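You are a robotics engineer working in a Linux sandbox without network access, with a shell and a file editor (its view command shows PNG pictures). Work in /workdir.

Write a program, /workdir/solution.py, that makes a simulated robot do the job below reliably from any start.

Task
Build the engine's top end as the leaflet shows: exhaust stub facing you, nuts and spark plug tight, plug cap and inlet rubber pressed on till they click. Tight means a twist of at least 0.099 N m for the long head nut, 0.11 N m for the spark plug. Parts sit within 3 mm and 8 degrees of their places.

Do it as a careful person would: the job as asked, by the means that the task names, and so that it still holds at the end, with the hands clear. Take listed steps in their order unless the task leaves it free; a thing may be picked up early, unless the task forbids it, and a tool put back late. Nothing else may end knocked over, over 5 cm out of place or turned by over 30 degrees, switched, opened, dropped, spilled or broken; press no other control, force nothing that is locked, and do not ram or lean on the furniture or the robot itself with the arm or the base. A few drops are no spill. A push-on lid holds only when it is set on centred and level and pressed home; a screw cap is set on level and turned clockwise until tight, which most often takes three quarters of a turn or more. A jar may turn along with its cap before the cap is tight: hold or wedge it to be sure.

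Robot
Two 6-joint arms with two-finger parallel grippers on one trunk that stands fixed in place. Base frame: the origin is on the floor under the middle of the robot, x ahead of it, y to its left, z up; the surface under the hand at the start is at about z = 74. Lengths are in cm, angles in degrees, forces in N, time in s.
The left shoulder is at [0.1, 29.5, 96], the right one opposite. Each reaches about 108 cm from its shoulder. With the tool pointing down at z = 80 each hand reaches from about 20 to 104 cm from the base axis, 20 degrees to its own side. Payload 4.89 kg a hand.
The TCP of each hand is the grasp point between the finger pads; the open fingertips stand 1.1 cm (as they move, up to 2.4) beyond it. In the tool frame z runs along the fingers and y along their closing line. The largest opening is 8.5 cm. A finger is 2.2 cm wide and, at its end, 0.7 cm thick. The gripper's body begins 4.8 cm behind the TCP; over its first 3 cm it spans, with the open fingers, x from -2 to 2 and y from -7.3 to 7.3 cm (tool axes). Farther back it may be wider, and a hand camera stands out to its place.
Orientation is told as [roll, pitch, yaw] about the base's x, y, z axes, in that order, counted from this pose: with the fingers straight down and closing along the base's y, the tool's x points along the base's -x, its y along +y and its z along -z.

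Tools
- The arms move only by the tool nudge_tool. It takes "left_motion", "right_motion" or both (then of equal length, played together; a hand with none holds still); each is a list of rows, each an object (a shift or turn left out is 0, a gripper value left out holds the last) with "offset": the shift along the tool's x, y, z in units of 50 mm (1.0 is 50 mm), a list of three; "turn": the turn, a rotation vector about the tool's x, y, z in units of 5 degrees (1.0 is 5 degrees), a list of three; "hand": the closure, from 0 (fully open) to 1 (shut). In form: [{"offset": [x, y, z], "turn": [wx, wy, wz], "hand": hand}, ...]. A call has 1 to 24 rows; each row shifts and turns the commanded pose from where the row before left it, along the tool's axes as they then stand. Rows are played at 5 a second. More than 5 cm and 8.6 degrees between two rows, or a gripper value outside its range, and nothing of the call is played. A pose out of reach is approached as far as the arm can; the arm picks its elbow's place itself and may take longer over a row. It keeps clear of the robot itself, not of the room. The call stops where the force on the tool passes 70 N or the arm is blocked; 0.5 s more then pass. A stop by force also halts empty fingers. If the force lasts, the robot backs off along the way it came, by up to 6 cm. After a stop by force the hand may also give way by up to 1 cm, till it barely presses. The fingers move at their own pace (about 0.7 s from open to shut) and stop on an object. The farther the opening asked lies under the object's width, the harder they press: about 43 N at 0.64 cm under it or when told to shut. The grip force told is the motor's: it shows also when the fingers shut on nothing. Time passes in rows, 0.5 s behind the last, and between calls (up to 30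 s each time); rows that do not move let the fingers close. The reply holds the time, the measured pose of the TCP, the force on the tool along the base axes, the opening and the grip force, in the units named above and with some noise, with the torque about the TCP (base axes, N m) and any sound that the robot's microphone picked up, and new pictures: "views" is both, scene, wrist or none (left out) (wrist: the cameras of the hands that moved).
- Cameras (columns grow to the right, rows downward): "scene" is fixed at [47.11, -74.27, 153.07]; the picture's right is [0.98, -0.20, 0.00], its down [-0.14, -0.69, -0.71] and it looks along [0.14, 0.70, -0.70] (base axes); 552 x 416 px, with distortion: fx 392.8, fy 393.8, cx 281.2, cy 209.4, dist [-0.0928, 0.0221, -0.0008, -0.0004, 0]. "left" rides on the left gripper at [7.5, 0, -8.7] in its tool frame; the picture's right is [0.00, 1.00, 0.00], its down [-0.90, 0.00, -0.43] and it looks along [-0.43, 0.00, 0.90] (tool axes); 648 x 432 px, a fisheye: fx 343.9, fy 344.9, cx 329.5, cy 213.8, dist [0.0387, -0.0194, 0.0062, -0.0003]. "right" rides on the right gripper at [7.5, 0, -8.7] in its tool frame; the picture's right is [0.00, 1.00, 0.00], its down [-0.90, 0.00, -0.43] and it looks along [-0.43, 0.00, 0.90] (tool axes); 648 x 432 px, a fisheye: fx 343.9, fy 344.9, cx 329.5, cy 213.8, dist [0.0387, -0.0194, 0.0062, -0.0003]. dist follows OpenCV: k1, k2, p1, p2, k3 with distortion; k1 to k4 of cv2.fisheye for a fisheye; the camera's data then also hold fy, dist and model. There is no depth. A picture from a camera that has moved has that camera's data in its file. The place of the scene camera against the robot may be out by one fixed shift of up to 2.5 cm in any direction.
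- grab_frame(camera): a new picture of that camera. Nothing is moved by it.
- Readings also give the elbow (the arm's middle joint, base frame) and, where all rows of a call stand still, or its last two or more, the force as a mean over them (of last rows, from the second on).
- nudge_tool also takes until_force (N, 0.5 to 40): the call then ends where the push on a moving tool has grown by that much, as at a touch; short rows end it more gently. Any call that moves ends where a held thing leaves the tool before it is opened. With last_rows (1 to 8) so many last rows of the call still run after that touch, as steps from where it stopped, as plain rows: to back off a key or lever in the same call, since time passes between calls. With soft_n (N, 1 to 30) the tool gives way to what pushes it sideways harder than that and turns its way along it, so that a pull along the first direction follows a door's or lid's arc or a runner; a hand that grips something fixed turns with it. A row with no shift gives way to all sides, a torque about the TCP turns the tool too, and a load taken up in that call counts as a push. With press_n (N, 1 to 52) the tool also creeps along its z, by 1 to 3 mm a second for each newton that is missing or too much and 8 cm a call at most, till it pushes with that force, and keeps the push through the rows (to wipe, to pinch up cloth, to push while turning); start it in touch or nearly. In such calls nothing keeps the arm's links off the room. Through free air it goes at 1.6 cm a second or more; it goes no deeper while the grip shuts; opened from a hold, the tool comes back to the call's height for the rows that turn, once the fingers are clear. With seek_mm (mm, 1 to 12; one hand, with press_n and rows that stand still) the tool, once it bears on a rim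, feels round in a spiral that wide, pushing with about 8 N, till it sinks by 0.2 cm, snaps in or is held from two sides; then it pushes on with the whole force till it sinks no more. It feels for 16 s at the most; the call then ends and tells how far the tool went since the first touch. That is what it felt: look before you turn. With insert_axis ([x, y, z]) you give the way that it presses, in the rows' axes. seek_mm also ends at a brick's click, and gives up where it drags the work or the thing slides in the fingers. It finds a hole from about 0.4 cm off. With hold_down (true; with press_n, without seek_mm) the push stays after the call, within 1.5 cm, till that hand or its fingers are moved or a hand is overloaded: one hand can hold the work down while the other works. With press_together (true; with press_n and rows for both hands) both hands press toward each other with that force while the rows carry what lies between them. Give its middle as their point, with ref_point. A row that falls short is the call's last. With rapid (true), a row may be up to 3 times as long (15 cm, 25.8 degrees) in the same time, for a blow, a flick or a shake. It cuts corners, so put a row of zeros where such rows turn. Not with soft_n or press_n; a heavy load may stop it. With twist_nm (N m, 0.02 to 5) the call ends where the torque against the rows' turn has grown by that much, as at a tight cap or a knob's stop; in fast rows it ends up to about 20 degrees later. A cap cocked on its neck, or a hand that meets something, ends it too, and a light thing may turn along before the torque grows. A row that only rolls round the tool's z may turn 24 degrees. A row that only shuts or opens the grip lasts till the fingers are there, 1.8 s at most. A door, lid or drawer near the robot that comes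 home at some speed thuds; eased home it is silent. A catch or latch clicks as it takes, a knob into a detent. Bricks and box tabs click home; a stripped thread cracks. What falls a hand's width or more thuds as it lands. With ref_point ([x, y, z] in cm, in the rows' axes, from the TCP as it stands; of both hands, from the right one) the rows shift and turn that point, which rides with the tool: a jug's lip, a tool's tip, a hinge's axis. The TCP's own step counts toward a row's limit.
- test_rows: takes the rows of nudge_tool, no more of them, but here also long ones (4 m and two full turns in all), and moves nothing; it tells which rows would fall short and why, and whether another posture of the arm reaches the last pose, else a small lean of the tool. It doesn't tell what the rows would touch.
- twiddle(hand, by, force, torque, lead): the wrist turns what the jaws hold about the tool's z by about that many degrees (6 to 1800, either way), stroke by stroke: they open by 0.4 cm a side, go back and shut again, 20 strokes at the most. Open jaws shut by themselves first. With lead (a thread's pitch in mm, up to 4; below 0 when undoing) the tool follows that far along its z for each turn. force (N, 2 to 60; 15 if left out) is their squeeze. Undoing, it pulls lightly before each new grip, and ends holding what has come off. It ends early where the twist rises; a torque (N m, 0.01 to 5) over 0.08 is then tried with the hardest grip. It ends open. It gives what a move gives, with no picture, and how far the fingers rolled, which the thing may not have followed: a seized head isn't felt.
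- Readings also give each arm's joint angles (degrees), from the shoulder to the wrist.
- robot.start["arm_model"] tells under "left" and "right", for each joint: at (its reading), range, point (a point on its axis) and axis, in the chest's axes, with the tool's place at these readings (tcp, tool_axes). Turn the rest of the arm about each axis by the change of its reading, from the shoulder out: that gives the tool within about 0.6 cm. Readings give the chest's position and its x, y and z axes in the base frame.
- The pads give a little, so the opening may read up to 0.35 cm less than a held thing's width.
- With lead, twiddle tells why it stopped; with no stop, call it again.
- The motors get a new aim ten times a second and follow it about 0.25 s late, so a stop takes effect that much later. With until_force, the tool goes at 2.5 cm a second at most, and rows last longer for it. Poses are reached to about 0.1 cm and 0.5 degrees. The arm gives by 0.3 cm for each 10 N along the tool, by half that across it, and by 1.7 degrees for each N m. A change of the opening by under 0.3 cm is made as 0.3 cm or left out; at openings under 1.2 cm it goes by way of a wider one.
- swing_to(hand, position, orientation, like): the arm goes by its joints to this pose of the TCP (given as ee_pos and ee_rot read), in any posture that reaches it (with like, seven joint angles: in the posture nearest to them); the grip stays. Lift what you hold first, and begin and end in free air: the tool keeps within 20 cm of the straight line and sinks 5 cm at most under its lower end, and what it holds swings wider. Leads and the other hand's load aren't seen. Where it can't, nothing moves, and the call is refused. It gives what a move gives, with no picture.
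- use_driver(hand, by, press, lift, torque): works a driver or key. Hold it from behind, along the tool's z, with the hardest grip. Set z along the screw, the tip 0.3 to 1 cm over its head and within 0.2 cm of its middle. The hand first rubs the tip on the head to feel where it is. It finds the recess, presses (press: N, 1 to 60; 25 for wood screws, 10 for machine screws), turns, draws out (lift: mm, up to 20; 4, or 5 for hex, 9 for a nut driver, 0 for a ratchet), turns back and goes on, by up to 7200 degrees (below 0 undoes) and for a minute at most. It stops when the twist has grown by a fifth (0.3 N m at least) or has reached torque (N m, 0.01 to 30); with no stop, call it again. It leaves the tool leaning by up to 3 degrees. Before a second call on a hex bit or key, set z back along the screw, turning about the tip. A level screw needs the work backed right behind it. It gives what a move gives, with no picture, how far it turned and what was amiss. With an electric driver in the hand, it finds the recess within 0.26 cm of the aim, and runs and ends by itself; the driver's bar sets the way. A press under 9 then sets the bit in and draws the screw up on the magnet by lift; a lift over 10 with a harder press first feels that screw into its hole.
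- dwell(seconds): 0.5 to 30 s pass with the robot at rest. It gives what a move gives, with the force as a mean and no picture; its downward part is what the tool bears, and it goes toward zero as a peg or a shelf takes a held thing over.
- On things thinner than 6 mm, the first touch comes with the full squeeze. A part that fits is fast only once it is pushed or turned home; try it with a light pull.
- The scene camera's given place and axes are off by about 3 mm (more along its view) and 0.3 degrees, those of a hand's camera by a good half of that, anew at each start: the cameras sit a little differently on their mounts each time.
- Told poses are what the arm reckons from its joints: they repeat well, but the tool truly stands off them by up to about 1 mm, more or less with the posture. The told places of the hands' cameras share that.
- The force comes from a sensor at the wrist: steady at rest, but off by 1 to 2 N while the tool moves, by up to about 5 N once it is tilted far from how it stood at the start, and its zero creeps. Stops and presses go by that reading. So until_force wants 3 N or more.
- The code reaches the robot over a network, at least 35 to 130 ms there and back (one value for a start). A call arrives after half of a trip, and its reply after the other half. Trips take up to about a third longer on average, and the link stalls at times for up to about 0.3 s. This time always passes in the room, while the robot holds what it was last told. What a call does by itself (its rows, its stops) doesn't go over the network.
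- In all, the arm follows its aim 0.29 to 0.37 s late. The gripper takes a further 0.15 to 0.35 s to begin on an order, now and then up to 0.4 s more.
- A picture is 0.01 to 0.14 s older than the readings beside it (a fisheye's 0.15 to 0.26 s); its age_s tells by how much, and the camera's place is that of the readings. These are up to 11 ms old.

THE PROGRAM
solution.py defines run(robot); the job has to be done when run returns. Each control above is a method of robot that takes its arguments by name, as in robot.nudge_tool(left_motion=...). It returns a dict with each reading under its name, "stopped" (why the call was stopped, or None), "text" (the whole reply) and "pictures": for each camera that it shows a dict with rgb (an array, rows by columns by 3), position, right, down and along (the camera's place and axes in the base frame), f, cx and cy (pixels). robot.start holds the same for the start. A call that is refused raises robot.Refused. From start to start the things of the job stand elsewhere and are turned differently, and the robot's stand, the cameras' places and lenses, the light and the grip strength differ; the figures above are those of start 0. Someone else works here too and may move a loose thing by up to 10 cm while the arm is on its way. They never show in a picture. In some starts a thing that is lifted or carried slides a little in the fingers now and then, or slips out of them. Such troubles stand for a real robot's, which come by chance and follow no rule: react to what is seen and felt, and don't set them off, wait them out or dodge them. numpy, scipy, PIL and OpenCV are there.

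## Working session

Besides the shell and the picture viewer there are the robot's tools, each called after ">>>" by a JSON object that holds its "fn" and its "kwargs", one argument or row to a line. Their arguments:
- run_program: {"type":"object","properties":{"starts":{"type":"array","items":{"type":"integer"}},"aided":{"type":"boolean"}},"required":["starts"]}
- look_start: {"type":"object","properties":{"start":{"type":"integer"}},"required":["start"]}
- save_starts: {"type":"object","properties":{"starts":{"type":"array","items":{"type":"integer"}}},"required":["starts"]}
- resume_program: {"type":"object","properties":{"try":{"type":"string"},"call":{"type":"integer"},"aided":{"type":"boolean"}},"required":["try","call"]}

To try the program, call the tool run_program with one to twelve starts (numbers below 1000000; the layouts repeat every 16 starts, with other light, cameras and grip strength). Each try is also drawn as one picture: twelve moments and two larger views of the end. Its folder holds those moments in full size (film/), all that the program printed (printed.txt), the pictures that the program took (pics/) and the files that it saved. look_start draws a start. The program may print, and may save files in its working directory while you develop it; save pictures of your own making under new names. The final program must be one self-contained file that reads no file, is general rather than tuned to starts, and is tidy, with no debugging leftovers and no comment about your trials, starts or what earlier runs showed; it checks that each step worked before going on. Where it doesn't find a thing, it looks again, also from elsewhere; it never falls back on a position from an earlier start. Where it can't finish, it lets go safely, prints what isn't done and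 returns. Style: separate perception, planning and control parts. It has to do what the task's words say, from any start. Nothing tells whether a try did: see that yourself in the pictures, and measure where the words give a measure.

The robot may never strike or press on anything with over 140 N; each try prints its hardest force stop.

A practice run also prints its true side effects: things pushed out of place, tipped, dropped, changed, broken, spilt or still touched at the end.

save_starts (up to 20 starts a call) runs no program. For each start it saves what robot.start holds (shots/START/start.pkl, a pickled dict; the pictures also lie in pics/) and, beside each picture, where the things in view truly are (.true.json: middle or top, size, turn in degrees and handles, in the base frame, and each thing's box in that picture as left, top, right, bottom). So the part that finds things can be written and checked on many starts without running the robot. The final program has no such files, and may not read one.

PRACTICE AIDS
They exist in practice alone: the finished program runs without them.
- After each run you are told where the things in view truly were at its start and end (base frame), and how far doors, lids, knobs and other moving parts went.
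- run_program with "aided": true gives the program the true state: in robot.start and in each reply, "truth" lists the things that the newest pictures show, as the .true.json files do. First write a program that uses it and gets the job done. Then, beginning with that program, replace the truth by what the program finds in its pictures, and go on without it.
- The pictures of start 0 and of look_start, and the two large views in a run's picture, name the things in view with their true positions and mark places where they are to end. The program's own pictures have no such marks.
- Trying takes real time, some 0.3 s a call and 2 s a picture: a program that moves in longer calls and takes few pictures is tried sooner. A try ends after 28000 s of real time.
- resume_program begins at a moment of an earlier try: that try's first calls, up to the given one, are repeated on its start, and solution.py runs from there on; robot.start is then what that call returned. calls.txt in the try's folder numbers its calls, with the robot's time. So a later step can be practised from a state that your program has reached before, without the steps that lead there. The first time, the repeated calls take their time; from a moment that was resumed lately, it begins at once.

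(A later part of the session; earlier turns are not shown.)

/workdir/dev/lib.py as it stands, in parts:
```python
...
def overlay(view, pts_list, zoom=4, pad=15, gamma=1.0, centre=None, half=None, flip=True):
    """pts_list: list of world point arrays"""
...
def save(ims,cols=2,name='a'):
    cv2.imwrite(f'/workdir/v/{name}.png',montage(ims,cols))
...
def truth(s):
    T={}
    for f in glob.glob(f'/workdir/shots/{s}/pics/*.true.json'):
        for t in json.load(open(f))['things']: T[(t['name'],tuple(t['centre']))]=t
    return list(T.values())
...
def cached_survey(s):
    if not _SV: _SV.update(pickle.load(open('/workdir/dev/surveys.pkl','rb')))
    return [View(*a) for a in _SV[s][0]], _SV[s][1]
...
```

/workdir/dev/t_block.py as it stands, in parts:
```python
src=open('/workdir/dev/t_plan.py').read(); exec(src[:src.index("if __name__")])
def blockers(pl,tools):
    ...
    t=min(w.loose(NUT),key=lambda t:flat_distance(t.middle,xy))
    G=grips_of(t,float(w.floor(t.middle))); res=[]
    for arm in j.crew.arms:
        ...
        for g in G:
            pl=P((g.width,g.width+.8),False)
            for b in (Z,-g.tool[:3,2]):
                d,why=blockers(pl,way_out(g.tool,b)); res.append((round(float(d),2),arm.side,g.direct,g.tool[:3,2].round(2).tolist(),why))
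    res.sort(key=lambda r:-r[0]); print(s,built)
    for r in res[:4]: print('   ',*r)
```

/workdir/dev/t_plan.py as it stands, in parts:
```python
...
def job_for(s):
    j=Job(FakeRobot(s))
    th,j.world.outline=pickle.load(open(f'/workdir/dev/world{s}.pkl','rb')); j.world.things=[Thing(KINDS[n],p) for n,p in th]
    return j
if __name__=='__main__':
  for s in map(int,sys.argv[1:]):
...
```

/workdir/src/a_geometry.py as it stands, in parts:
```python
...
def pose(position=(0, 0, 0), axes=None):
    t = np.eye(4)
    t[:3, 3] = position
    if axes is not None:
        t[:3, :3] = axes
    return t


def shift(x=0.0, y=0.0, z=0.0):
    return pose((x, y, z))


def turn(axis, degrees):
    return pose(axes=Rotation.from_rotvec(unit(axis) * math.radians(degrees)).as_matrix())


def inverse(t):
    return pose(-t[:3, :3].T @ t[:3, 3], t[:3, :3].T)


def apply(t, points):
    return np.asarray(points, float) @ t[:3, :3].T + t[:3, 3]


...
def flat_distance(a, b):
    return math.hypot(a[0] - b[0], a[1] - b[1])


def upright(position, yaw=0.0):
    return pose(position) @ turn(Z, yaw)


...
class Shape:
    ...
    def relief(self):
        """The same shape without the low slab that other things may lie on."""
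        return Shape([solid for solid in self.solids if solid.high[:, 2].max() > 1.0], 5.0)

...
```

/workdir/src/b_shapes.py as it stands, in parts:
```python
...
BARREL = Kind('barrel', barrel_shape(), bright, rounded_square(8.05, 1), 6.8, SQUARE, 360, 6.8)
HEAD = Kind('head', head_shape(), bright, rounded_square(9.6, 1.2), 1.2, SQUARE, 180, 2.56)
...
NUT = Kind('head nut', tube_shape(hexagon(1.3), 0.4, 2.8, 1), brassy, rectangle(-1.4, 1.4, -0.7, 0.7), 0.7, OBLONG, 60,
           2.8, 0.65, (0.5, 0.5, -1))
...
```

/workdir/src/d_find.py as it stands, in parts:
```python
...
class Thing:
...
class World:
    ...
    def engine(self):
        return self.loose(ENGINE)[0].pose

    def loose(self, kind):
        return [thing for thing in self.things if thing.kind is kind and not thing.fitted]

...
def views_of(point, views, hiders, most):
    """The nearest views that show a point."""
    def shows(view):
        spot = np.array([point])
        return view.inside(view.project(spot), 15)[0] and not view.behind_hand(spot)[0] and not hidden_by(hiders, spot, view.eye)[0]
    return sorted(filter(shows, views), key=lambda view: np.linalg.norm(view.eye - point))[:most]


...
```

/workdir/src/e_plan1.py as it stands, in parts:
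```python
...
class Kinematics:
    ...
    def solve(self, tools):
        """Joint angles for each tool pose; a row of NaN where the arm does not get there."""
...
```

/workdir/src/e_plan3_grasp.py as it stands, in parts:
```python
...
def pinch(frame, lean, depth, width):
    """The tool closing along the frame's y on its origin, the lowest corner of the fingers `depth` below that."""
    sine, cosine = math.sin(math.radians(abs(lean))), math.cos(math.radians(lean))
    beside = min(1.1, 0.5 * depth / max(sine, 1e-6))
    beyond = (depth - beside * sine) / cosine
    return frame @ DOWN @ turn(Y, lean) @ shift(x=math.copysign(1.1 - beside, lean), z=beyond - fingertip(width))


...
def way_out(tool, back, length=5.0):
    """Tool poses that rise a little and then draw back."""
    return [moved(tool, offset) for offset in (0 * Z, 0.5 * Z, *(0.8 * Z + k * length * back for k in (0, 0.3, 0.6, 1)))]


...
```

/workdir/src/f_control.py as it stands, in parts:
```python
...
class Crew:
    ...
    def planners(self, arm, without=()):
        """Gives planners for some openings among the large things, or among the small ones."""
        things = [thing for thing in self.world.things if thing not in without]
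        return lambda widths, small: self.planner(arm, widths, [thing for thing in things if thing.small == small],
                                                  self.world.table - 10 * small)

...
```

```bash
cd /workdir; sed -i 's/G=grips_of(t,float(w.floor(t.middle))); res=\[\]/G=list(moving_grips(t,float(w.floor(t.middle)))); res=[]/; s/pl=P((g.width,g.width+.8),False)/pl=P((g.width,g.span+.8),False)/; s/arm.side,g.direct,/arm.side,g.span,g.tool[:3,1].round(2).tolist(),/; s/for r in res\[:4\]/for r in list({str(r[1:]):r for r in res}.values())[:5]/' dev/t_block.py; OMP_NUM_THREADS=1 timeout 550 python3 dev/t_block.py
```

```text
27 0
    0.12 right 3.0 [-0.15, -0.99, 0.0] [-0.21, 0.03, -0.98] table s34
    -0.16 right 3.0 [-0.51, -0.86, 0.0] [-0.18, 0.11, -0.98] crankcase w0 [-0.7  2.3  1.9  0.4]
    -0.19 right 3.0 [-0.8, -0.6, 0.0] [-0.24, 0.33, -0.91] crankcase w0 [0.7 2.3 1.9 0.4]
    -0.29 left 2.5 [0.86, -0.51, 0.0] [-0.38, -0.64, -0.67] crankcase w0 [ 0.7 -2.   2.   0.4]
    -0.29 left 2.5 [-0.86, 0.51, 0.0] [-0.38, -0.64, -0.67] crankcase w0 [-0.7  2.   2.   0.4]
27 1
    -0.16 right 3.0 [-0.51, -0.86, 0.0] [-0.18, 0.11, -0.98] crankcase w0 [-0.7  2.3  1.9  0.4]
    -0.19 right 3.0 [-0.8, -0.6, 0.0] [-0.24, 0.33, -0.91] crankcase w0 [0.7 2.3 1.9 0.4]
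    -0.29 left 2.5 [0.86, -0.51, 0.0] [-0.38, -0.64, -0.67] crankcase w0 [ 0.7 -2.   2.   0.4]
    -0.29 left 2.5 [-0.86, 0.51, 0.0] [-0.38, -0.64, -0.67] crankcase w0 [-0.7  2.   2.   0.4]
    -0.29 right 3.0 [-0.8, -0.6, 0.0] [-0.35, 0.47, -0.81] crankcase w0 [0.7 2.3 1.9 0.4]
1 0
    -1.55 left 3.0 [-0.87, 0.5, 0.0] [-0.29, -0.51, -0.81] crankcase w4 [ 0.   3.3 -1.7  1.3]
    -1.55 left 3.0 [0.87, -0.5, 0.0] [-0.29, -0.51, -0.81] crankcase w4 [ 0.  -3.3 -1.7  1.3]
    -1.6 left 3.0 [-0.99, 0.13, 0.0] [-0.11, -0.86, -0.5] crankcase w2 [ 0.   3.3 -1.7  1.3]
    -1.62 left 3.0 [0.61, -0.79, 0.0] [-0.16, -0.13, -0.98] crankcase w0 arm12
    -1.91 left 3.0 [-0.87, 0.5, 0.0] [-0.2, -0.35, -0.91] crankcase w3 [ 0.   4.3 -2.9  1.3]
1 1
    -1.55 left 3.0 [-0.87, 0.5, 0.0] [-0.29, -0.51, -0.81] crankcase w4 [ 0.   3.3 -1.7  1.3]
    -1.55 left 3.0 [0.87, -0.5, 0.0] [-0.29, -0.51, -0.81] crankcase w4 [ 0.  -3.3 -1.7  1.3]
    -1.6 left 3.0 [-0.99, 0.13, 0.0] [-0.11, -0.86, -0.5] crankcase w2 [ 0.   3.3 -1.7  1.3]
    -1.83 left 3.0 [0.61, -0.79, 0.0] [-0.16, -0.13, -0.98] head w0 arm12
    -1.91 left 3.0 [-0.87, 0.5, 0.0] [-0.2, -0.35, -0.91] crankcase w3 [ 0.   4.3 -2.9  1.3]
5 0
    -0.3 left 3.0 [-0.18, 0.98, 0.0] [0.4, 0.08, -0.91] crankcase w0 [ 0.7 -2.3  1.9  0.4]
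    -0.3 right 3.0 [-0.18, 0.98, 0.0] [0.4, 0.08, -0.91] crankcase w0 [ 0.7 -2.3  1.9  0.4]
    -0.35 left 3.0 [0.21, 0.98, 0.0] [0.4, -0.08, -0.91] crankcase w0 [0.7 2.3 1.9 0.4]
    -0.35 right 3.0 [0.21, 0.98, 0.0] [0.4, -0.08, -0.91] crankcase w0 [0.7 2.3 1.9 0.4]
    -0.39 left 3.0 [0.18, -0.98, 0.0] [0.58, 0.11, -0.81] crankcase w0 [-0.7  2.3  1.9  0.4]
5 1
    -0.3 left 3.0 [-0.18, 0.98, 0.0] [0.4, 0.08, -0.91] crankcase w0 [ 0.7 -2.3  1.9  0.4]
    -0.3 right 3.0 [-0.18, 0.98, 0.0] [0.4, 0.08, -0.91] crankcase w0 [ 0.7 -2.3  1.9  0.4]
    -0.35 left 3.0 [0.21, 0.98, 0.0] [0.4, -0.08, -0.91] crankcase w0 [0.7 2.3 1.9 0.4]
    -0.35 right 3.0 [0.21, 0.98, 0.0] [0.4, -0.08, -0.91] crankcase w0 [0.7 2.3 1.9 0.4]
    -0.39 left 3.0 [-0.18, 0.98, 0.0] [0.58, 0.11, -0.81] crankcase w0 [ 0.7 -2.3  1.9  0.4]
```

```bash
cd /workdir; cat > /tmp/s.py <<'EOF'
src=open('/workdir/dev/t_plan.py').read(); exec(src[:src.index("if __name__")])
ims=[]
for s,xy in ((1,(86.2,3.9)),(5,(78.4,-1.9))):
    views,e=cached_survey(s); w=job_for(s).world
    t=min(w.loose(NUT),key=lambda t:flat_distance(t.middle,xy)); print(t.middle,t.pose[:3,2])
    vs=views_of(t.middle+(0,0,.5),views,w.relief([t]),3)
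    for v in vs: ims.append(overlay(v,[apply(t.pose,NUT.shape.corners)],5,centre=t.middle,half=np.array([40,32]),gamma=.8))
    print([x['centre'] for x in truth(s) if 'nut' in x['name']])
for s in (17,33,49,21,37,53): print(s,[(x['centre'],x['yaw'],x['tilt']) for x in truth(s) if 'nut' in x['name']])
save(ims,3)
EOF
python3 /tmp/s.py
```

```text
[86.176  3.863 74.655] [ 0.992 -0.127 -0.   ]
[[62.9, -47.8, 74.6], [80.8, -17.7, 75.5], [85.3, -44.4, 74.6]]
[78.439 -1.909 75.395] [ 0.205  0.979 -0.002]
[[78.5, -2.0, 75.4], [71.5, -34.3, 75.5], [73.0, -4.0, 74.6], [95.6, -18.7, 74.6]]
17 [([62.9, -47.8, 74.6], -65.0, 90), ([80.8, -17.7, 75.5], 91.0, 90), ([85.3, -44.4, 74.6], -93.0, 90)]
33 [([62.9, -47.8, 74.6], -65.0, 90), ([80.8, -17.7, 75.5], 91.0, 90), ([85.3, -44.4, 74.6], -93.0, 90)]
49 [([62.9, -47.8, 74.6], -65.0, 90), ([80.8, -17.7, 75.5], 91.0, 90), ([85.3, -44.4, 74.6], -93.0, 90)]
21 [([78.5, -2.0, 75.4], -178.0, 90), ([71.5, -34.3, 75.5], 79.0, 90), ([73.0, -4.0, 74.6], 120.0, 90), ([95.6, -18.7, 74.6], 21.0, 90)]
37 [([78.5, -2.0, 75.4], -178.0, 90), ([71.5, -34.3, 75.5], 79.0, 90), ([73.0, -4.0, 74.6], 120.0, 90), ([95.6, -18.7, 74.6], 21.0, 90)]
53 [([78.5, -2.0, 75.4], -178.0, 90), ([71.5, -34.3, 75.5], 79.0, 90), ([73.0, -4.0, 74.6], 120.0, 90), ([95.6, -18.7, 74.6], 21.0, 90)]
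```

View /workdir/v/a.png

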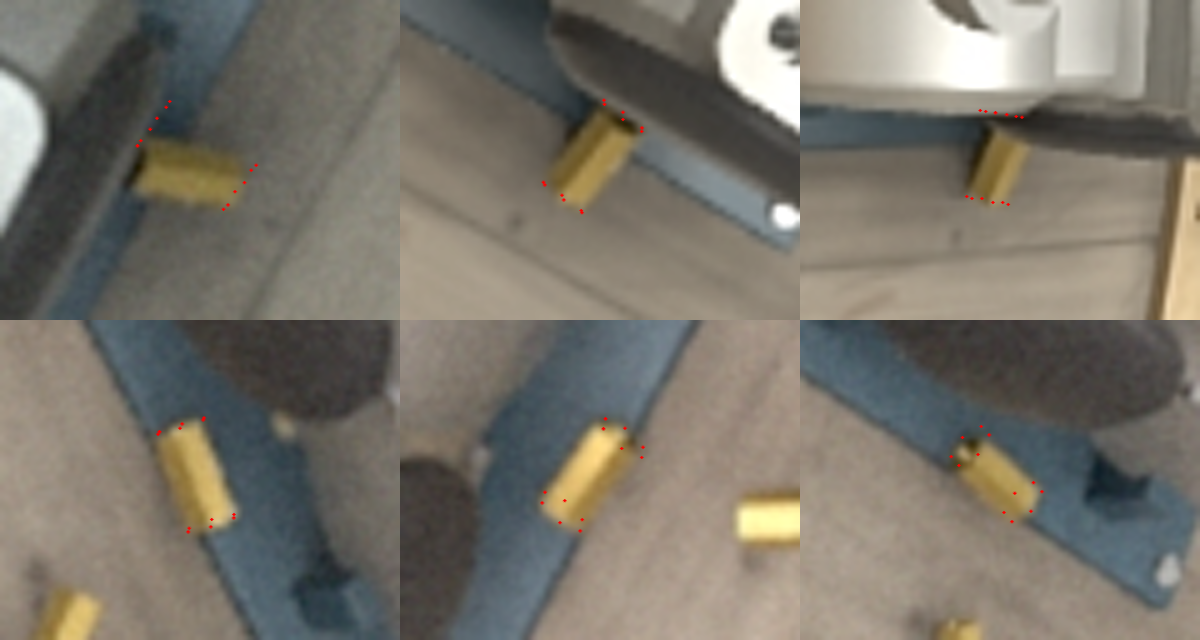

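```bash
cd /workdir; cat > /tmp/s.py <<'EOF'
src=open('/workdir/dev/t_block.py').read(); exec(src[:src.index("for s,xy")])
j=job_for(1); w=j.world; t=min(w.loose(NUT),key=lambda t:flat_distance(t.middle,(86.2,3.9)))
k=j.crew.arms[1].kinematics; print(k.low,k.high,k.rest); print(apply(inverse(k.tool),k.spheres[10:,1:4]),k.spheres[10:,4])
for built in (0,1):
  if built: w.things+=[Thing(BARREL,w.engine@shift(z=14),fitted=True),Thing(HEAD,w.engine@shift(z=21),fitted=True)]
  for arm in j.crew.arms:
    pl=j.crew.planners(arm,[t])((1.4,2.2),False)
    for yaw in (0,):
      for lean in (0,8,16,24,32,40):
        for flip in (0,180):
            tool=pinch(upright((87.9,3.8,75.0),yaw),-lean,.5,1.4)@turn(Z,flip)
            if tool[0,2]>0.01: tool=pinch(upright((87.9,3.8,75.0),yaw),lean,.5,1.4)@turn(Z,flip)
            d,why=blockers(pl,way_out(tool,Z))
            if tool[0,0]>0: print(built,arm.side,lean,tool[:3,2].round(2),'%.2f'%d,why,pl.kinematics.solve(tool)[0].round(0))
EOF
python3 /tmp/s.py
```

```text
[-170.  -95.    2.  -66. -170. -175.] [170. 112. 164. 273. 170. 175.] [ 2.19 -7.24 92.4  85.18 90.01  2.19]
[[  9.509 -13.073 -24.202]
 [  9.75   -6.728 -24.203]
 [  9.99   -0.383 -24.204]
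 [  4.997  -0.192 -24.204]
 [  0.004  -0.001 -24.204]
 [  0.004  -0.001 -19.204]] [5.5 5.5 6.  5.  6.  4.8]
0 left 0 [ 0.  0. -1.] -2.53 crankcase w0 arm12 [  16.   74.   26.  100.   90. -164.]
0 left 8 [-0.14  0.   -0.99] -9.00 reach [nan nan nan nan nan nan]
0 left 16 [-0.28  0.   -0.96] -9.00 reach [nan nan nan nan nan nan]
0 left 24 [-0.41  0.   -0.91] -9.00 reach [nan nan nan nan nan nan]
0 left 32 [-0.53  0.   -0.85] -9.00 reach [nan nan nan nan nan nan]
0 left 40 [-0.64  0.   -0.77] -9.00 reach [nan nan nan nan nan nan]
0 right 0 [ 0.  0. -1.] -9.00 reach [nan nan nan nan nan nan]
0 right 8 [-0.14  0.   -0.99] -9.00 reach [nan nan nan nan nan nan]
0 right 16 [-0.28  0.   -0.96] -9.00 reach [nan nan nan nan nan nan]
0 right 24 [-0.41  0.   -0.91] -9.00 reach [nan nan nan nan nan nan]
0 right 32 [-0.53  0.   -0.85] -9.00 reach [nan nan nan nan nan nan]
0 right 40 [-0.64  0.   -0.77] -9.00 reach [nan nan nan nan nan nan]
1 left 0 [ 0.  0. -1.] -2.53 crankcase w0 arm12 [  16.   74.   26.  100.   90. -164.]
1 left 8 [-0.14  0.   -0.99] -9.00 reach [nan nan nan nan nan nan]
1 left 16 [-0.28  0.   -0.96] -9.00 reach [nan nan nan nan nan nan]
1 left 24 [-0.41  0.   -0.91] -9.00 reach [nan nan nan nan nan nan]
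1 left 32 [-0.53  0.   -0.85] -9.00 reach [nan nan nan nan nan nan]
1 left 40 [-0.64  0.   -0.77] -9.00 reach [nan nan nan nan nan nan]
1 right 0 [ 0.  0. -1.] -9.00 reach [nan nan nan nan nan nan]
1 right 8 [-0.14  0.   -0.99] -9.00 reach [nan nan nan nan nan nan]
1 right 16 [-0.28  0.   -0.96] -9.00 reach [nan nan nan nan nan nan]
1 right 24 [-0.41  0.   -0.91] -9.00 reach [nan nan nan nan nan nan]
1 right 32 [-0.53  0.   -0.85] -9.00 reach [nan nan nan nan nan nan]
1 right 40 [-0.64  0.   -0.77] -9.00 reach [nan nan nan nan nan nan]
```

```bash
cd /workdir && ls && wc -l src/*.py dev/*.py && ls runs | tail -5
```

```text
__pycache__
bak
bak.sh
build.py
dev
mont.py
pics
pr.sh
runs
shots
solution.py
src
start0
v
   266 src/a_geometry.py
   259 src/b_shapes.py
   197 src/c_fit.py
   248 src/d_find.py
   165 src/e_plan1.py
    40 src/e_plan2_sight.py
   298 src/e_plan3_grasp.py
   214 src/f_control.py
   117 src/g_scout.py
   358 src/h_job.py
    54 dev/ba.py
    51 dev/base0.py
     9 dev/ed.py
   134 dev/lib.py
    19 dev/m_eng.py
    27 dev/m_parts.py
    18 dev/m_parts2.py
    19 dev/m_parts3.py
    49 dev/pads.py
    19 dev/s1.py
     7 dev/show.py
    26 dev/t_block.py
     9 dev/t_board.py
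    12 dev/t_cop.py
    16 dev/t_map.py
    27 dev/t_plan.py
     9 dev/t_rub.py
    11 dev/t_table.py
    12 dev/t_world.py
    70 dev/trace.py
    69 dev/x1.py
    17 dev/x2.py
    29 dev/x20.py
    23 dev/x3.py
    32 dev/x4.py
    35 dev/x5.py
    22 dev/x6.py
   131 dev/xlib.py
  3118 total
017_start8
018_start0
019_start3
019_start7
020_start7
```

```bash
cd /workdir && cat src/a_geometry.py src/b_shapes.py
```

```text
import contextlib
import functools
import itertools
import math
from dataclasses import dataclass, replace

import cv2
import numpy as np
from scipy import ndimage
from scipy.spatial.transform import Rotation

# ======================================================================================
# Geometry: poses are 4 x 4 matrices, lengths are in cm, angles in degrees
# ======================================================================================

X, Y, Z = np.eye(3)


def unit(v):
    v = np.asarray(v, float)
    return v / np.maximum(np.linalg.norm(v, axis=-1, keepdims=True), 1e-12)


def pose(position=(0, 0, 0), axes=None):
    t = np.eye(4)
    t[:3, 3] = position
    if axes is not None:
        t[:3, :3] = axes
    return t


def shift(x=0.0, y=0.0, z=0.0):
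    return pose((x, y, z))


def turn(axis, degrees):
    return pose(axes=Rotation.from_rotvec(unit(axis) * math.radians(degrees)).as_matrix())


def inverse(t):
    return pose(-t[:3, :3].T @ t[:3, 3], t[:3, :3].T)


def apply(t, points):
    return np.asarray(points, float) @ t[:3, :3].T + t[:3, 3]


def moved(t, offset):
    return pose(t[:3, 3] + offset, t[:3, :3])


def nearest_rotation(matrix):
    u, _, vt = np.linalg.svd(matrix)
    return u @ vt


def rotation_between(a, b):
    """Rotation vector (base axes, radians) that takes the axes of pose a to those of pose b."""
    return Rotation.from_matrix(b[:3, :3] @ a[:3, :3].T).as_rotvec()


def blend(a, b, share):
    """The pose that lies this share of the way from a to b."""
    spin = Rotation.from_rotvec(share * rotation_between(a, b)).as_matrix()
    return pose(a[:3, 3] + share * (b[:3, 3] - a[:3, 3]), spin @ a[:3, :3])


def gap(a, b):
    """The distance and the angle between two poses."""
    return float(np.linalg.norm(b[:3, 3] - a[:3, 3])), math.degrees(np.linalg.norm(rotation_between(a, b)))


def angle_between(u, v):
    return math.degrees(math.acos(np.clip(unit(u) @ unit(v), -1, 1)))


def heading(direction):
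    return math.degrees(math.atan2(direction[1], direction[0]))


def level(degrees):
    return np.array([math.cos(math.radians(degrees)), math.sin(math.radians(degrees)), 0.0])


def wrap(degrees, period=360.0):
    return (degrees + period / 2) % period - period / 2


def flat_distance(a, b):
    return math.hypot(a[0] - b[0], a[1] - b[1])


def upright(position, yaw=0.0):
    return pose(position) @ turn(Z, yaw)


def ramp(values, low, high):
    return np.clip((values - low) / (high - low), 0, 1)


def lattice(reach, step, heights=(0.0,)):
    """Offsets on a level square grid."""
    span = np.arange(-round(reach / step), round(reach / step) + 1) * step
    return np.array(list(itertools.product(span, span, heights)))


def circle(radius, x=0.0, y=0.0, corners=32, phase=0.0):
    a = np.radians(phase) + np.arange(corners) * 2 * np.pi / corners
    return np.c_[x + radius * np.cos(a), y + radius * np.sin(a)]


def hexagon(across_flats):
    return circle(across_flats / math.sqrt(3), corners=6, phase=30)


def rectangle(x0, x1, y0, y1):
    return np.array([[x0, y0], [x1, y0], [x1, y1], [x0, y1]], float)


def rounded_square(side, radius):
    a = np.radians([q * 90 + k * 18 for q in range(4) for k in range(6)])
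    middles = np.repeat([[1, 1], [-1, 1], [-1, -1], [1, -1]], 6, axis=0) * (side / 2 - radius)
    return middles + radius * np.c_[np.cos(a), np.sin(a)]


class Prism:
    """A convex outline drawn up from z0 to z1, narrowed to `taper` at the top and set at `place`.

    tone is +1 for a thing brighter than its background, -1 for a darker one, 0 if it may be either.
    edges names those worth looking for: t(op), b(ottom), s(ides).
    """

    def __init__(self, outline, z0, z1, taper=1.0, place=np.eye(4), tone=0, edges='tbs'):
        middle = outline.mean(0)
        low = np.c_[outline, np.full(len(outline), z0)]
        high = np.c_[middle + (outline - middle) * taper, np.full(len(outline), z1)]
        self.low, self.high = apply(place, low), apply(place, high)
        self.up = place[:3, 2]
        self.sides = unit(np.cross(np.roll(self.low, -1, 0) - self.low, self.high - self.low))
        self.normals = np.vstack([self.sides, self.up, -self.up])
        self.offsets = np.sum(self.normals * np.vstack([self.low, self.high[:1], self.low[:1]]), 1)
        self.tone, self.edges = tone, edges
        corners = np.r_[self.low, self.high]
        self.wire = np.r_[corners, (corners + np.r_[np.roll(self.low, 1, 0), np.roll(self.high, 1, 0)]) / 2]

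    def segments(self):
        """Each edge as (start, end, normal of one face, normal of the other, tone, always shown)."""
        for i, side in enumerate(self.sides):
            j = (i + 1) % len(self.sides)
            if 't' in self.edges:
                yield self.high[i], self.high[j], self.up, side, self.tone, False
            if 'b' in self.edges:
                yield self.low[i], self.low[j], -self.up, side, self.tone, False
            if 's' in self.edges:
                yield self.low[i], self.high[i], self.sides[i - 1], side, self.tone, False

    def distance(self, points):
        """A lower bound of the distance from the solid, negative inside."""
        return (points @ self.normals.T - self.offsets).max(-1)

    def hides(self, points, eye, grown=-0.02):
        start = points @ self.normals.T - self.offsets - grown
        rate = (eye - points) @ self.normals.T
        crossing = -start / np.where(np.abs(rate) < 1e-9, 1e-9, rate)
        enter = np.where(rate < 0, crossing, 0).max(1)
        leave = np.where(rate >= 0, crossing, 1).min(1)
        return np.maximum(enter, 0) < np.minimum(leave, 1)


class Mark:
    """An outline on a flat face that looks up (or down): a hole or a patch. tone is that of its inside."""

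    def __init__(self, outline, z, tone=-1, facing=1):
        self.points = np.c_[outline, np.full(len(outline), z)]
        self.tone, self.facing = tone, facing

    def segments(self):
        for a, b in zip(self.points, np.roll(self.points, -1, 0)):
            yield a, b, Z * self.facing, unit(np.cross(b - a, Z)), self.tone, True


class Line:
    """A single edge that shows from the side `facing`; tone is that of the side away from `outward`."""

    def __init__(self, start, end, facing, outward, tone):
        self.edge = np.array(start, float), np.array(end, float), facing, outward, tone, True

    def segments(self):
        yield self.edge


class Shape:
    """A rigid thing made of prisms and marks, with its edges sampled every `spacing`.

    `guards` are prisms that hide nothing but are to be kept clear of.
    """

    def __init__(self, pieces, spacing=0.25, guards=()):
        self.solids, self.guards = [p for p in pieces if isinstance(p, Prism)], list(guards)
        rows = []
        for a, b, first, second, tone, mark in (s for p in pieces for s in p.segments()):
            count = max(1, round(np.linalg.norm(b - a) / spacing))
            for k in range(count):
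                rows.append(np.r_[a + (b - a) * (k + 0.5) / count, unit(b - a), first, second, tone, mark])
        rows = np.array(rows).reshape(-1, 14)
        self.points, self.tangents, self.first, self.second = (rows[:, i:i + 3] for i in (0, 3, 6, 9))
        self.tones, self.marks = rows[:, 12], rows[:, 13] > 0
        self.creases = np.sum(self.first * self.second, 1) < 0.6
        self.corners = np.vstack([np.r_[s.low, s.high] for s in self.solids] or [self.points])
        self.box = self.corners.min(0), self.corners.max(0)

    def relief(self):
        """The same shape without the low slab that other things may lie on."""
        return Shape([solid for solid in self.solids if solid.high[:, 2].max() > 1.0], 5.0)

    def hides(self, points, eye, grown=-0.02):
        hidden = np.zeros(len(points), bool)
        middle, size = (self.box[0] + self.box[1]) / 2, np.linalg.norm(self.box[1] - self.box[0]) / 2
        near = np.linalg.norm(np.cross(unit(points - eye), middle - eye), axis=1) < size + 0.2
        if near.any():
            hidden[near] = np.any([solid.hides(points[near], eye, grown) for solid in self.solids] or [hidden[near]], 0)
        return hidden

    def distance(self, points, beyond=np.inf):
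        """A lower bound of each point's distance from the shape, which is only rough past `beyond`."""
        distance = np.linalg.norm(np.maximum(np.maximum(self.box[0] - points, points - self.box[1]), 0), axis=-1)
        near = distance < beyond
        if near.any():
            distance[near] = np.min([s.distance(points[near]) for s in self.solids + self.guards], 0)
        return distance

    def edges_seen_from(self, eye, creases=True):
        """Points, tangents, outward directions and tones of the edges that show from `eye`."""
        toward = eye - self.points
        first, second = np.sum(self.first * toward, 1) > 0, np.sum(self.second * toward, 1) > 0
        outline = (first != second) & ~self.marks
        shown = outline | (self.marks & first) | (creases & self.creases & first & second & ~self.marks)
        shown[shown] = ~self.hides(self.points[shown], eye)
        outward = np.where(self.marks[:, None], self.second, self.first + self.second)
        return self.points[shown], self.tangents[shown], unit(outward[shown]), (self.tones * (outline | self.marks))[shown]


def hidden_by(placed, points, eye):
    """Which of the points these (shape, pose) pairs hide from `eye`."""
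    hidden = np.zeros(len(points), bool)
    for shape, place in placed:
        back = inverse(place)
        hidden[~hidden] = shape.hides(apply(back, points[~hidden]), apply(back, eye))
    return hidden


class Assembly:
    """Some (shape, pose) pairs that are seen as one shape."""

    def __init__(self, placed):
        self.placed = placed

    def edges_seen_from(self, eye, creases=True):
        edges = []
        for shape, place in self.placed:
            points, tangents, outward, tones = shape.edges_seen_from(apply(inverse(place), eye), creases)
            points = apply(place, points)
            shown = ~hidden_by([other for other in self.placed if other[0] is not shape], points, eye)
            edges.append((points[shown], tangents[shown] @ place[:3, :3].T, outward[shown] @ place[:3, :3].T, tones[shown]))
        return [np.concatenate(column) for column in zip(*edges)]


# ======================================================================================
# What the hand and the things of the job look like
# ======================================================================================

DOWN = pose(axes=np.diag([-1.0, 1.0, -1.0]))
CAMERA_MOUNT = pose((7.5, 0, -8.7)) @ turn(Y, -25.5) @ turn(Z, 90)
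FULL_OPENING = 8.53


def fingertip(width):
    """How far the fingertips stand beyond the TCP at this opening."""
    return float(np.interp(width, [0, 1.7, 2.5, 3.4, 4.25, 5.4, 6.44, 7.5, 8.53],
                           [2.42, 2.44, 2.41, 2.35, 2.26, 2.08, 1.85, 1.53, 1.1]))


def open_pad_edges():
    """The sharp edges of the fully open fingers, against which a hand camera's seat is measured."""
    lines = []
    for s in (-1, 1):
        lines += [Line((1.1, s * 4.421, -2.5), (1.1, s * 4.421, 0.6), X, s * Y, -1),
                  Line((1.1, s * 4.935, -2.5), (1.1, s * 4.935, -0.4), X, s * Y, 1),
                  Line((1.1, s * 4.515, -2.584), (1.1, s * 4.815, -2.584), X, -Z, 1),
                  Line((-1.1, s * 4.275, -2.3), (-1.1, s * 4.275, 0.6), X, -s * Y, -1),
                  Line((-0.7, s * 4.265, 1.153), (0.7, s * 4.265, 1.153), X, Z, -1),
                  Line((1.0, s * 4.315, 0.964), (1.0, s * 4.515, 0.964), X, Z, -1)]
    return Shape(lines, 0.05)


@functools.lru_cache(maxsize=None)
def hand_shape(width):
    """The fingers, their links and the gripper's body as the hand's own camera sees them."""
    tip, half = fingertip(width), width / 2
    pieces = [Prism(rectangle(-2.0, 2.0, -7.3, 7.3), -9.0, -5.6, edges='')]
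    for s in (-1, 1):
        pieces += [Prism(rectangle(-1.1, 1.1, *sorted((s * half, s * (half + 0.75)))), tip - 3.75, tip, edges=''),
                   Prism(rectangle(-0.8, 0.8, *sorted((s * half, s * (half + 1.4)))), tip - 4.5, tip - 0.6, edges=''),
                   Prism(rectangle(-1.95, 1.95, *sorted((s * (half + 0.2), s * (half + 3.4)))), -8.0, tip - 3.7, edges='')]
    return Shape(pieces)


def hand_spheres(width):
    """Spheres (x, y, z, radius in the tool frame) that cover the fingers, the gripper and its camera."""
    tip, half = fingertip(width), width / 2
    finger = [(x, half + 0.38, tip - 0.38 - 0.7 * k, 0.38) for x in (-0.72, 0, 0.72) for k in range(5)]
    finger += [(x, half + y, tip, 0.0) for x in (-1.1, 1.1) for y in (0, 0.75)]
    finger += [(0, half + 0.7, tip - 1.4, 0.8), (0, half + 0.9, tip - 2.6, 0.95), (0, half + 1.4, tip - 4.0, 1.3),
               (0, half + 2.4, tip - 5.2, 1.3), (0, 5.7, -6.9, 1.4), (0, 5.6, -8.6, 1.4)]
    finger += [(x, (half + 0.75) * k + 1.3 * (1 - k), (tip - 4.45) * k - 7.7 * (1 - k), 0.8)
               for x in (-1.2, 1.2) for k in (1, 0.7, 0.4)]
    finger += [(0, 1.3, -6.8, 2.0), (0, 3.6, -7.3, 2.0)]
    body = [(0, 0, -11.2, 4.1), (0, 0, -15, 4.5), (4.5, 0, -10.5, 2.0), (7.9, 0, -9.7, 2.4)]
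    return np.array(finger + [(x, -y, z, r) for x, y, z, r in finger] + body, float)


STUDS = [(-2.9, 2.9), (2.9, -2.9), (2.9, 2.9), (-2.9, -2.9)]
DOWEL_STUDS = STUDS[:2]
STUD_TOP, DECK, PISTON_TOP = 23.67, 13.8, 18.65
SPIGOT, SPIGOT_TOP, SPIGOT_FOOT = (0.0, -9.82), 13.19, 12.0
PLATE_TOP, BOARD_TOP, RAIL_TOP = 0.78, 0.9, 1.7
PLATE = rectangle(-6.03, 6.03, -14.87, 7.85)
SLAB, RAIL = rectangle(-14.52, 14.52, -12, 12), -4.02
WASHER_SPOTS = (-8.25, -2.75, 2.75, 8.25)
LEAFLET_LEAN = 61.6


def engine_shape():
    """The crankcase on its plate; the origin is on the table under the piston."""
    def along_x(y, z):
        return shift(0, y, z) @ turn(Y, 90)
    pieces = [Prism(rounded_square(8.84, 1.0), DECK - 0.6, DECK, edges='t'),
              Prism(circle(1.96), DECK, PISTON_TOP, edges='ts'),
              Prism(circle(1.05, *SPIGOT), SPIGOT_FOOT, SPIGOT_TOP, edges='ts'), Mark(circle(0.86, *SPIGOT), SPIGOT_TOP),
              Prism(circle(2.05, *SPIGOT), SPIGOT_FOOT - 1.5, SPIGOT_FOOT, edges=''),
              Prism(PLATE, 0, PLATE_TOP, edges='t'),
              Prism(rectangle(-4.1, 4.1, -4.1, 4.1), 8, DECK - 0.6, edges=''),
              Prism(circle(5.8), -4.0, 4.0, place=along_x(0, 7.13), edges='s'),
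              Prism(circle(4.4), -4.95, 4.95, place=along_x(0, 7.13), edges='tb', tone=-1),
              Prism(circle(4.6), -3.4, 3.4, place=along_x(-8.67, 6.68))]
    for stud in STUDS:
        pieces += [Prism(circle(0.37, *stud, 16), DECK, STUD_TOP - 0.35, edges='s'),
                   Prism(circle(0.37, *stud, 16), STUD_TOP - 0.35, STUD_TOP, taper=0.81, edges='ts')]
    pieces += [Prism(rectangle(-4.65, 4.65, y - 0.7, y + 0.7), PLATE_TOP, 4.05, edges='') for y in (-9.95, 3.05)]
    bolts = [Prism(circle(5.6, corners=12), -4.4, 4.4, place=along_x(0, 7.13)),
             Prism(circle(4.2, corners=12), -3.85, 3.85, place=along_x(-8.67, 6.68))]
    bolts += [Prism(circle(0.55, x, y, 6), PLATE_TOP, 1.25) for x in (-5.05, 5.05) for y in (-13.9, 6.9)]
    return Shape(pieces, guards=bolts)


def board_shape():
    """The board with the washers' rail, a block and some pegs."""
    pegs = [(3.0, y, 0.28) for y in WASHER_SPOTS] + [(-10.45, 2.9, 0.28), (-10.45, 8.4, 0.28), (10.55, 2.0, 0.45)]
    return Shape([Prism(SLAB, 0, BOARD_TOP, edges='t'),
                  Prism(rectangle(RAIL - 0.39, RAIL + 0.39, -10, 10), BOARD_TOP, RAIL_TOP, edges='t'),
                  Prism(rectangle(9.3, 11.8, 7.25, 9.75), BOARD_TOP, 2.5, edges='ts'), Mark(circle(0.71, 10.55, 8.5), 2.5)]
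                 + [Prism(circle(r, x, y, 8), BOARD_TOP, RAIL_TOP, edges='') for x, y, r in pegs], 0.5)


def rack_shape():
    return Shape([Prism(rectangle(-6, 6, -13.5, 13.5), 0, BOARD_TOP, edges='t')]
                 + [Prism(rectangle(x - 0.38, x + 0.38, -12.5, 12.5), BOARD_TOP, RAIL_TOP, edges='t') for x in (-1.6, 1.6)], 0.5)


def leaflet_shape():
    """The leaflet on its stand; the origin is the middle of its lower edge."""
    return Shape([Prism(rectangle(0, 30.6, -21.2, 21.2), -6, 0, place=turn(Y, -LEAFLET_LEAN), tone=1, edges='t')], 1.0)


def gasket_shape(side, bore, hole, tone):
    return Shape([Prism(rounded_square(side, 1.0), 0, 0.2, tone=tone, edges='t'), Mark(circle(bore), 0.2, -tone)]
                 + [Mark(circle(hole, *stud), 0.2) for stud in STUDS])


def barrel_shape():
    stub = shift(z=2.7) @ turn(Y, -90)
    return Shape([Prism(rounded_square(8.05, 1.05), 6.65, 6.8, tone=1, edges='t'), Mark(circle(2.0), 6.8),
                  Prism(rounded_square(9.6, 1.27), 0.2, 6.65, edges='t'),
                  Prism(circle(1.65), 6.7, 7.3, place=stub), Prism(circle(1.35), 4.8, 6.7, place=stub, edges='s')]
                 + [Mark(circle(0.58, *stud), 6.8) for stud in STUDS])


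def head_shape():
    pieces = [Prism(rounded_square(9.6, 1.2), 0, 1.2), Prism(circle(1.4), 1.2, 2.56, edges='ts'), Mark(circle(0.71), 2.56)]
    pieces += [Mark(circle(0.44, *stud), 1.2) for stud in STUDS]
    for s in (-1, 1):
        fins = [rectangle(-3.67, 3.67, s * 4.5 - 0.12, s * 4.5 + 0.12)]
        fins += [rectangle(*sorted((s * 2.0, s * 4.68)), y - 0.12, y + 0.12) for y in (-1.2, 0, 1.2)]
        pieces += [Prism(fin, 1.2, 2.54, edges='ts') for fin in fins]
    return Shape(pieces)


def tube_shape(outline, bore, height, tone, squash=(1, 1)):
    inner = circle(bore) * squash
    return Shape([Prism(outline * squash, 0, height, tone=tone), Mark(inner, height, 0), Mark(inner, 0, 0, facing=-1)], 0.1)


def washer_shape():
    return Shape([Prism(circle(0.89), 0, 0.2, edges='t'), Mark(circle(0.45), 0.2, 0)], 0.1)


def cap_shape():
    return Shape([Prism(circle(1.03), 0, 4.24, tone=1, edges='bs'), Mark(circle(0.63), 0, facing=-1),
                  Prism(circle(1.03), 4.24, 4.8, taper=0.54, tone=1, edges='ts')], 0.1)


def plug_shape():
    return Shape([Prism(circle(0.5), 0, 0.3, taper=1.32, edges='bs'), Prism(circle(0.66), 0.3, 1.2, edges='s'),
                  Prism(circle(0.95), 1.2, 1.65, edges='bs'), Prism(hexagon(2.1), 1.65, 2.6),
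                  Prism(circle(0.57), 2.6, 5.2, tone=1, edges='ts'), Prism(circle(0.15, corners=12), 5.2, 5.9, edges='ts')], 0.1)


def lying(length, radius):
    """The pose of a rod that lies along x, from the spot under its middle."""
    return shift(z=radius) @ turn(Y, 90) @ shift(z=-length / 2)


@dataclass(frozen=True, eq=False)
class Kind:
    """A sort of thing. Its origin is the middle of the end that goes on first, and z points up once it is fitted."""
    name: str
    shape: Shape
    cue: callable                     # how like it a colour (light, red, yellow) is, from 0 to 1
    patch: np.ndarray                 # the outline of that colour from above ...
    patch_height: float               # ... at this height
    yaws: range                       # the turns in which that outline is tried
    period: float = 360.0             # the thing looks the same when turned by this much
    height: float = 0.0               # given for the parts
    radius: float = 0.0               # given for the small parts, which may lie on their sides
    tint: tuple = (0.33, 0.34, 0.33)  # the colour channel in which its edges' tones hold


def blue(light, red, yellow):
    return ramp(-red - yellow, 0.25, 0.5)


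def wooden(light, red, yellow):
    return ramp(np.maximum(yellow, -red), 0.05, 0.14) * ramp(light, -0.15, 0.05)


def bright(light, red, yellow):
    return ramp(light, 0.1, 0.5) * ramp(-yellow, -0.12, 0.02)


def steely(light, red, yellow):
    return ramp(light - 2 * yellow, -0.2, 0.6)


def dark(light, red, yellow):
    return ramp(-light, 0.1, 0.8) * ramp(yellow, -0.28, -0.14)


def speck(light, red, yellow):
    dents = cv2.morphologyEx(light, cv2.MORPH_BLACKHAT, cv2.getStructuringElement(cv2.MORPH_ELLIPSE, (17, 17)))
    return ramp(cv2.dilate(dents, np.ones((3, 3))), 0.1, 0.7) * ramp(yellow, -0.32, -0.18)


def green(light, red, yellow):
    return ramp(0.7 * yellow - red, 0.2, 0.4)


def coppery(light, red, yellow):
    orange = ramp(red, 0.14, 0.3) * ramp(yellow - red, -0.15, 0)
    return np.maximum(orange, ramp(light - yellow, 0.1, 0.5) * ramp(red, -0.03, 0.01))


def greyish(light, red, yellow):
    return (np.abs(light) < 0.4) & (np.abs(red) < 0.06) & (np.abs(yellow) < 0.08)


def brassy(light, red, yellow):
    return ramp(yellow - 1.5 * np.maximum(red - 0.12, 0), 0.24, 0.45)


def scarlet(light, red, yellow):
    return ramp(red, 0.45, 0.7)


ROUND, SQUARE, OBLONG, HALF_TURN, FACING = range(1), range(0, 90, 6), range(0, 180, 15), range(0, 180, 4), range(-20, 21, 4)
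ENGINE = Kind('crankcase', engine_shape(), blue, PLATE, PLATE_TOP, FACING)
LEAFLET = Kind('leaflet', leaflet_shape(), bright, rectangle(0, 2, -21.2, 21.2), 0.3, FACING)
BOARD = Kind('washer board', board_shape(), wooden, SLAB, BOARD_TOP, HALF_TURN)
RACK = Kind('gasket rack', rack_shape(), wooden, rectangle(-6, 6, -13.5, 13.5), BOARD_TOP, HALF_TURN, 180)
GREEN = Kind('green gasket', gasket_shape(8.8, 2.15, 0.635, 1), green, rounded_square(8.8, 1), 0.2, SQUARE, 90, 0.2, 0, (-1, 1, 0))
COPPER = Kind('copper gasket', gasket_shape(8.0, 2.05, 0.446, 0), coppery, rounded_square(8, 1), 0.2, SQUARE, 90, 0.2)
BARREL = Kind('barrel', barrel_shape(), bright, rounded_square(8.05, 1), 6.8, SQUARE, 360, 6.8)
HEAD = Kind('head', head_shape(), bright, rounded_square(9.6, 1.2), 1.2, SQUARE, 180, 2.56)
WASHER = Kind('washer', washer_shape(), steely, circle(0.9), 0.2, ROUND, 1, 0.2)
RUBBER = Kind('inlet rubber', tube_shape(circle(1.8), 1.23, 3.0, -1), dark, circle(1.8), 1.8, ROUND, 1, 3.0, 1.8)
SQUEEZED_RUBBER = tube_shape(circle(1.8), 1.23, 3.0, -1, (1, 0.89))
DOWEL = Kind('dowel', tube_shape(circle(0.59), 0.425, 1.6, 0), speck, circle(0.7), 0.7, ROUND, 1, 1.6, 0.59)
NUT = Kind('head nut', tube_shape(hexagon(1.3), 0.4, 2.8, 1), brassy, rectangle(-1.4, 1.4, -0.7, 0.7), 0.7, OBLONG, 60,
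           2.8, 0.65, (0.5, 0.5, -1))
PLUG = Kind('spark plug', plug_shape(), bright, rectangle(-1.7, 1.7, -0.6, 0.6), 1.1, OBLONG, 60, 5.9, 1.05)
CAP = Kind('plug cap', cap_shape(), scarlet, rectangle(-2.4, 2.4, -1, 1), 1.1, OBLONG, 1, 4.8, 1.03, (1, -0.5, -0.5))


@dataclass(frozen=True, eq=False)
class Place:
    """Where a part belongs on the crankcase. The heights are those of the part's foot."""
    kind: Kind
    spot: tuple
    entry: float     # here it meets what guides it
    release: float   # here it is let go
    seat: float      # here it is home
    slack: float     # this much above `release` it is as good as down


MIDDLE = (0.0, 0.0)
LEAFLET_STEPS = [Place(RUBBER, SPIGOT, SPIGOT_TOP, SPIGOT_FOOT, SPIGOT_FOOT, 0.75),
                 *(Place(DOWEL, stud, STUD_TOP, 14.7, 13.3, 0.5) for stud in DOWEL_STUDS),
                 Place(GREEN, MIDDLE, STUD_TOP, PISTON_TOP + 0.45, DECK, 0.5),
                 Place(BARREL, MIDDLE, STUD_TOP, 13.9, 14.0, 0.5),
                 Place(COPPER, MIDDLE, STUD_TOP, 21.15, 20.8, 0.3),
                 Place(HEAD, MIDDLE, STUD_TOP, 20.9, 21.0, 0.4),
                 *(Place(WASHER, stud, STUD_TOP, 22.85, 22.2, 0.25) for stud in STUDS),
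                 *(Place(NUT, stud, STUD_TOP, 22.9, 22.4, 0.45) for stud in STUDS),
                 Place(PLUG, MIDDLE, 23.56, 22.6, 22.36, 0.65),
                 Place(CAP, MIDDLE, 28.26, 25.0, 25.0, 1.5)]
```

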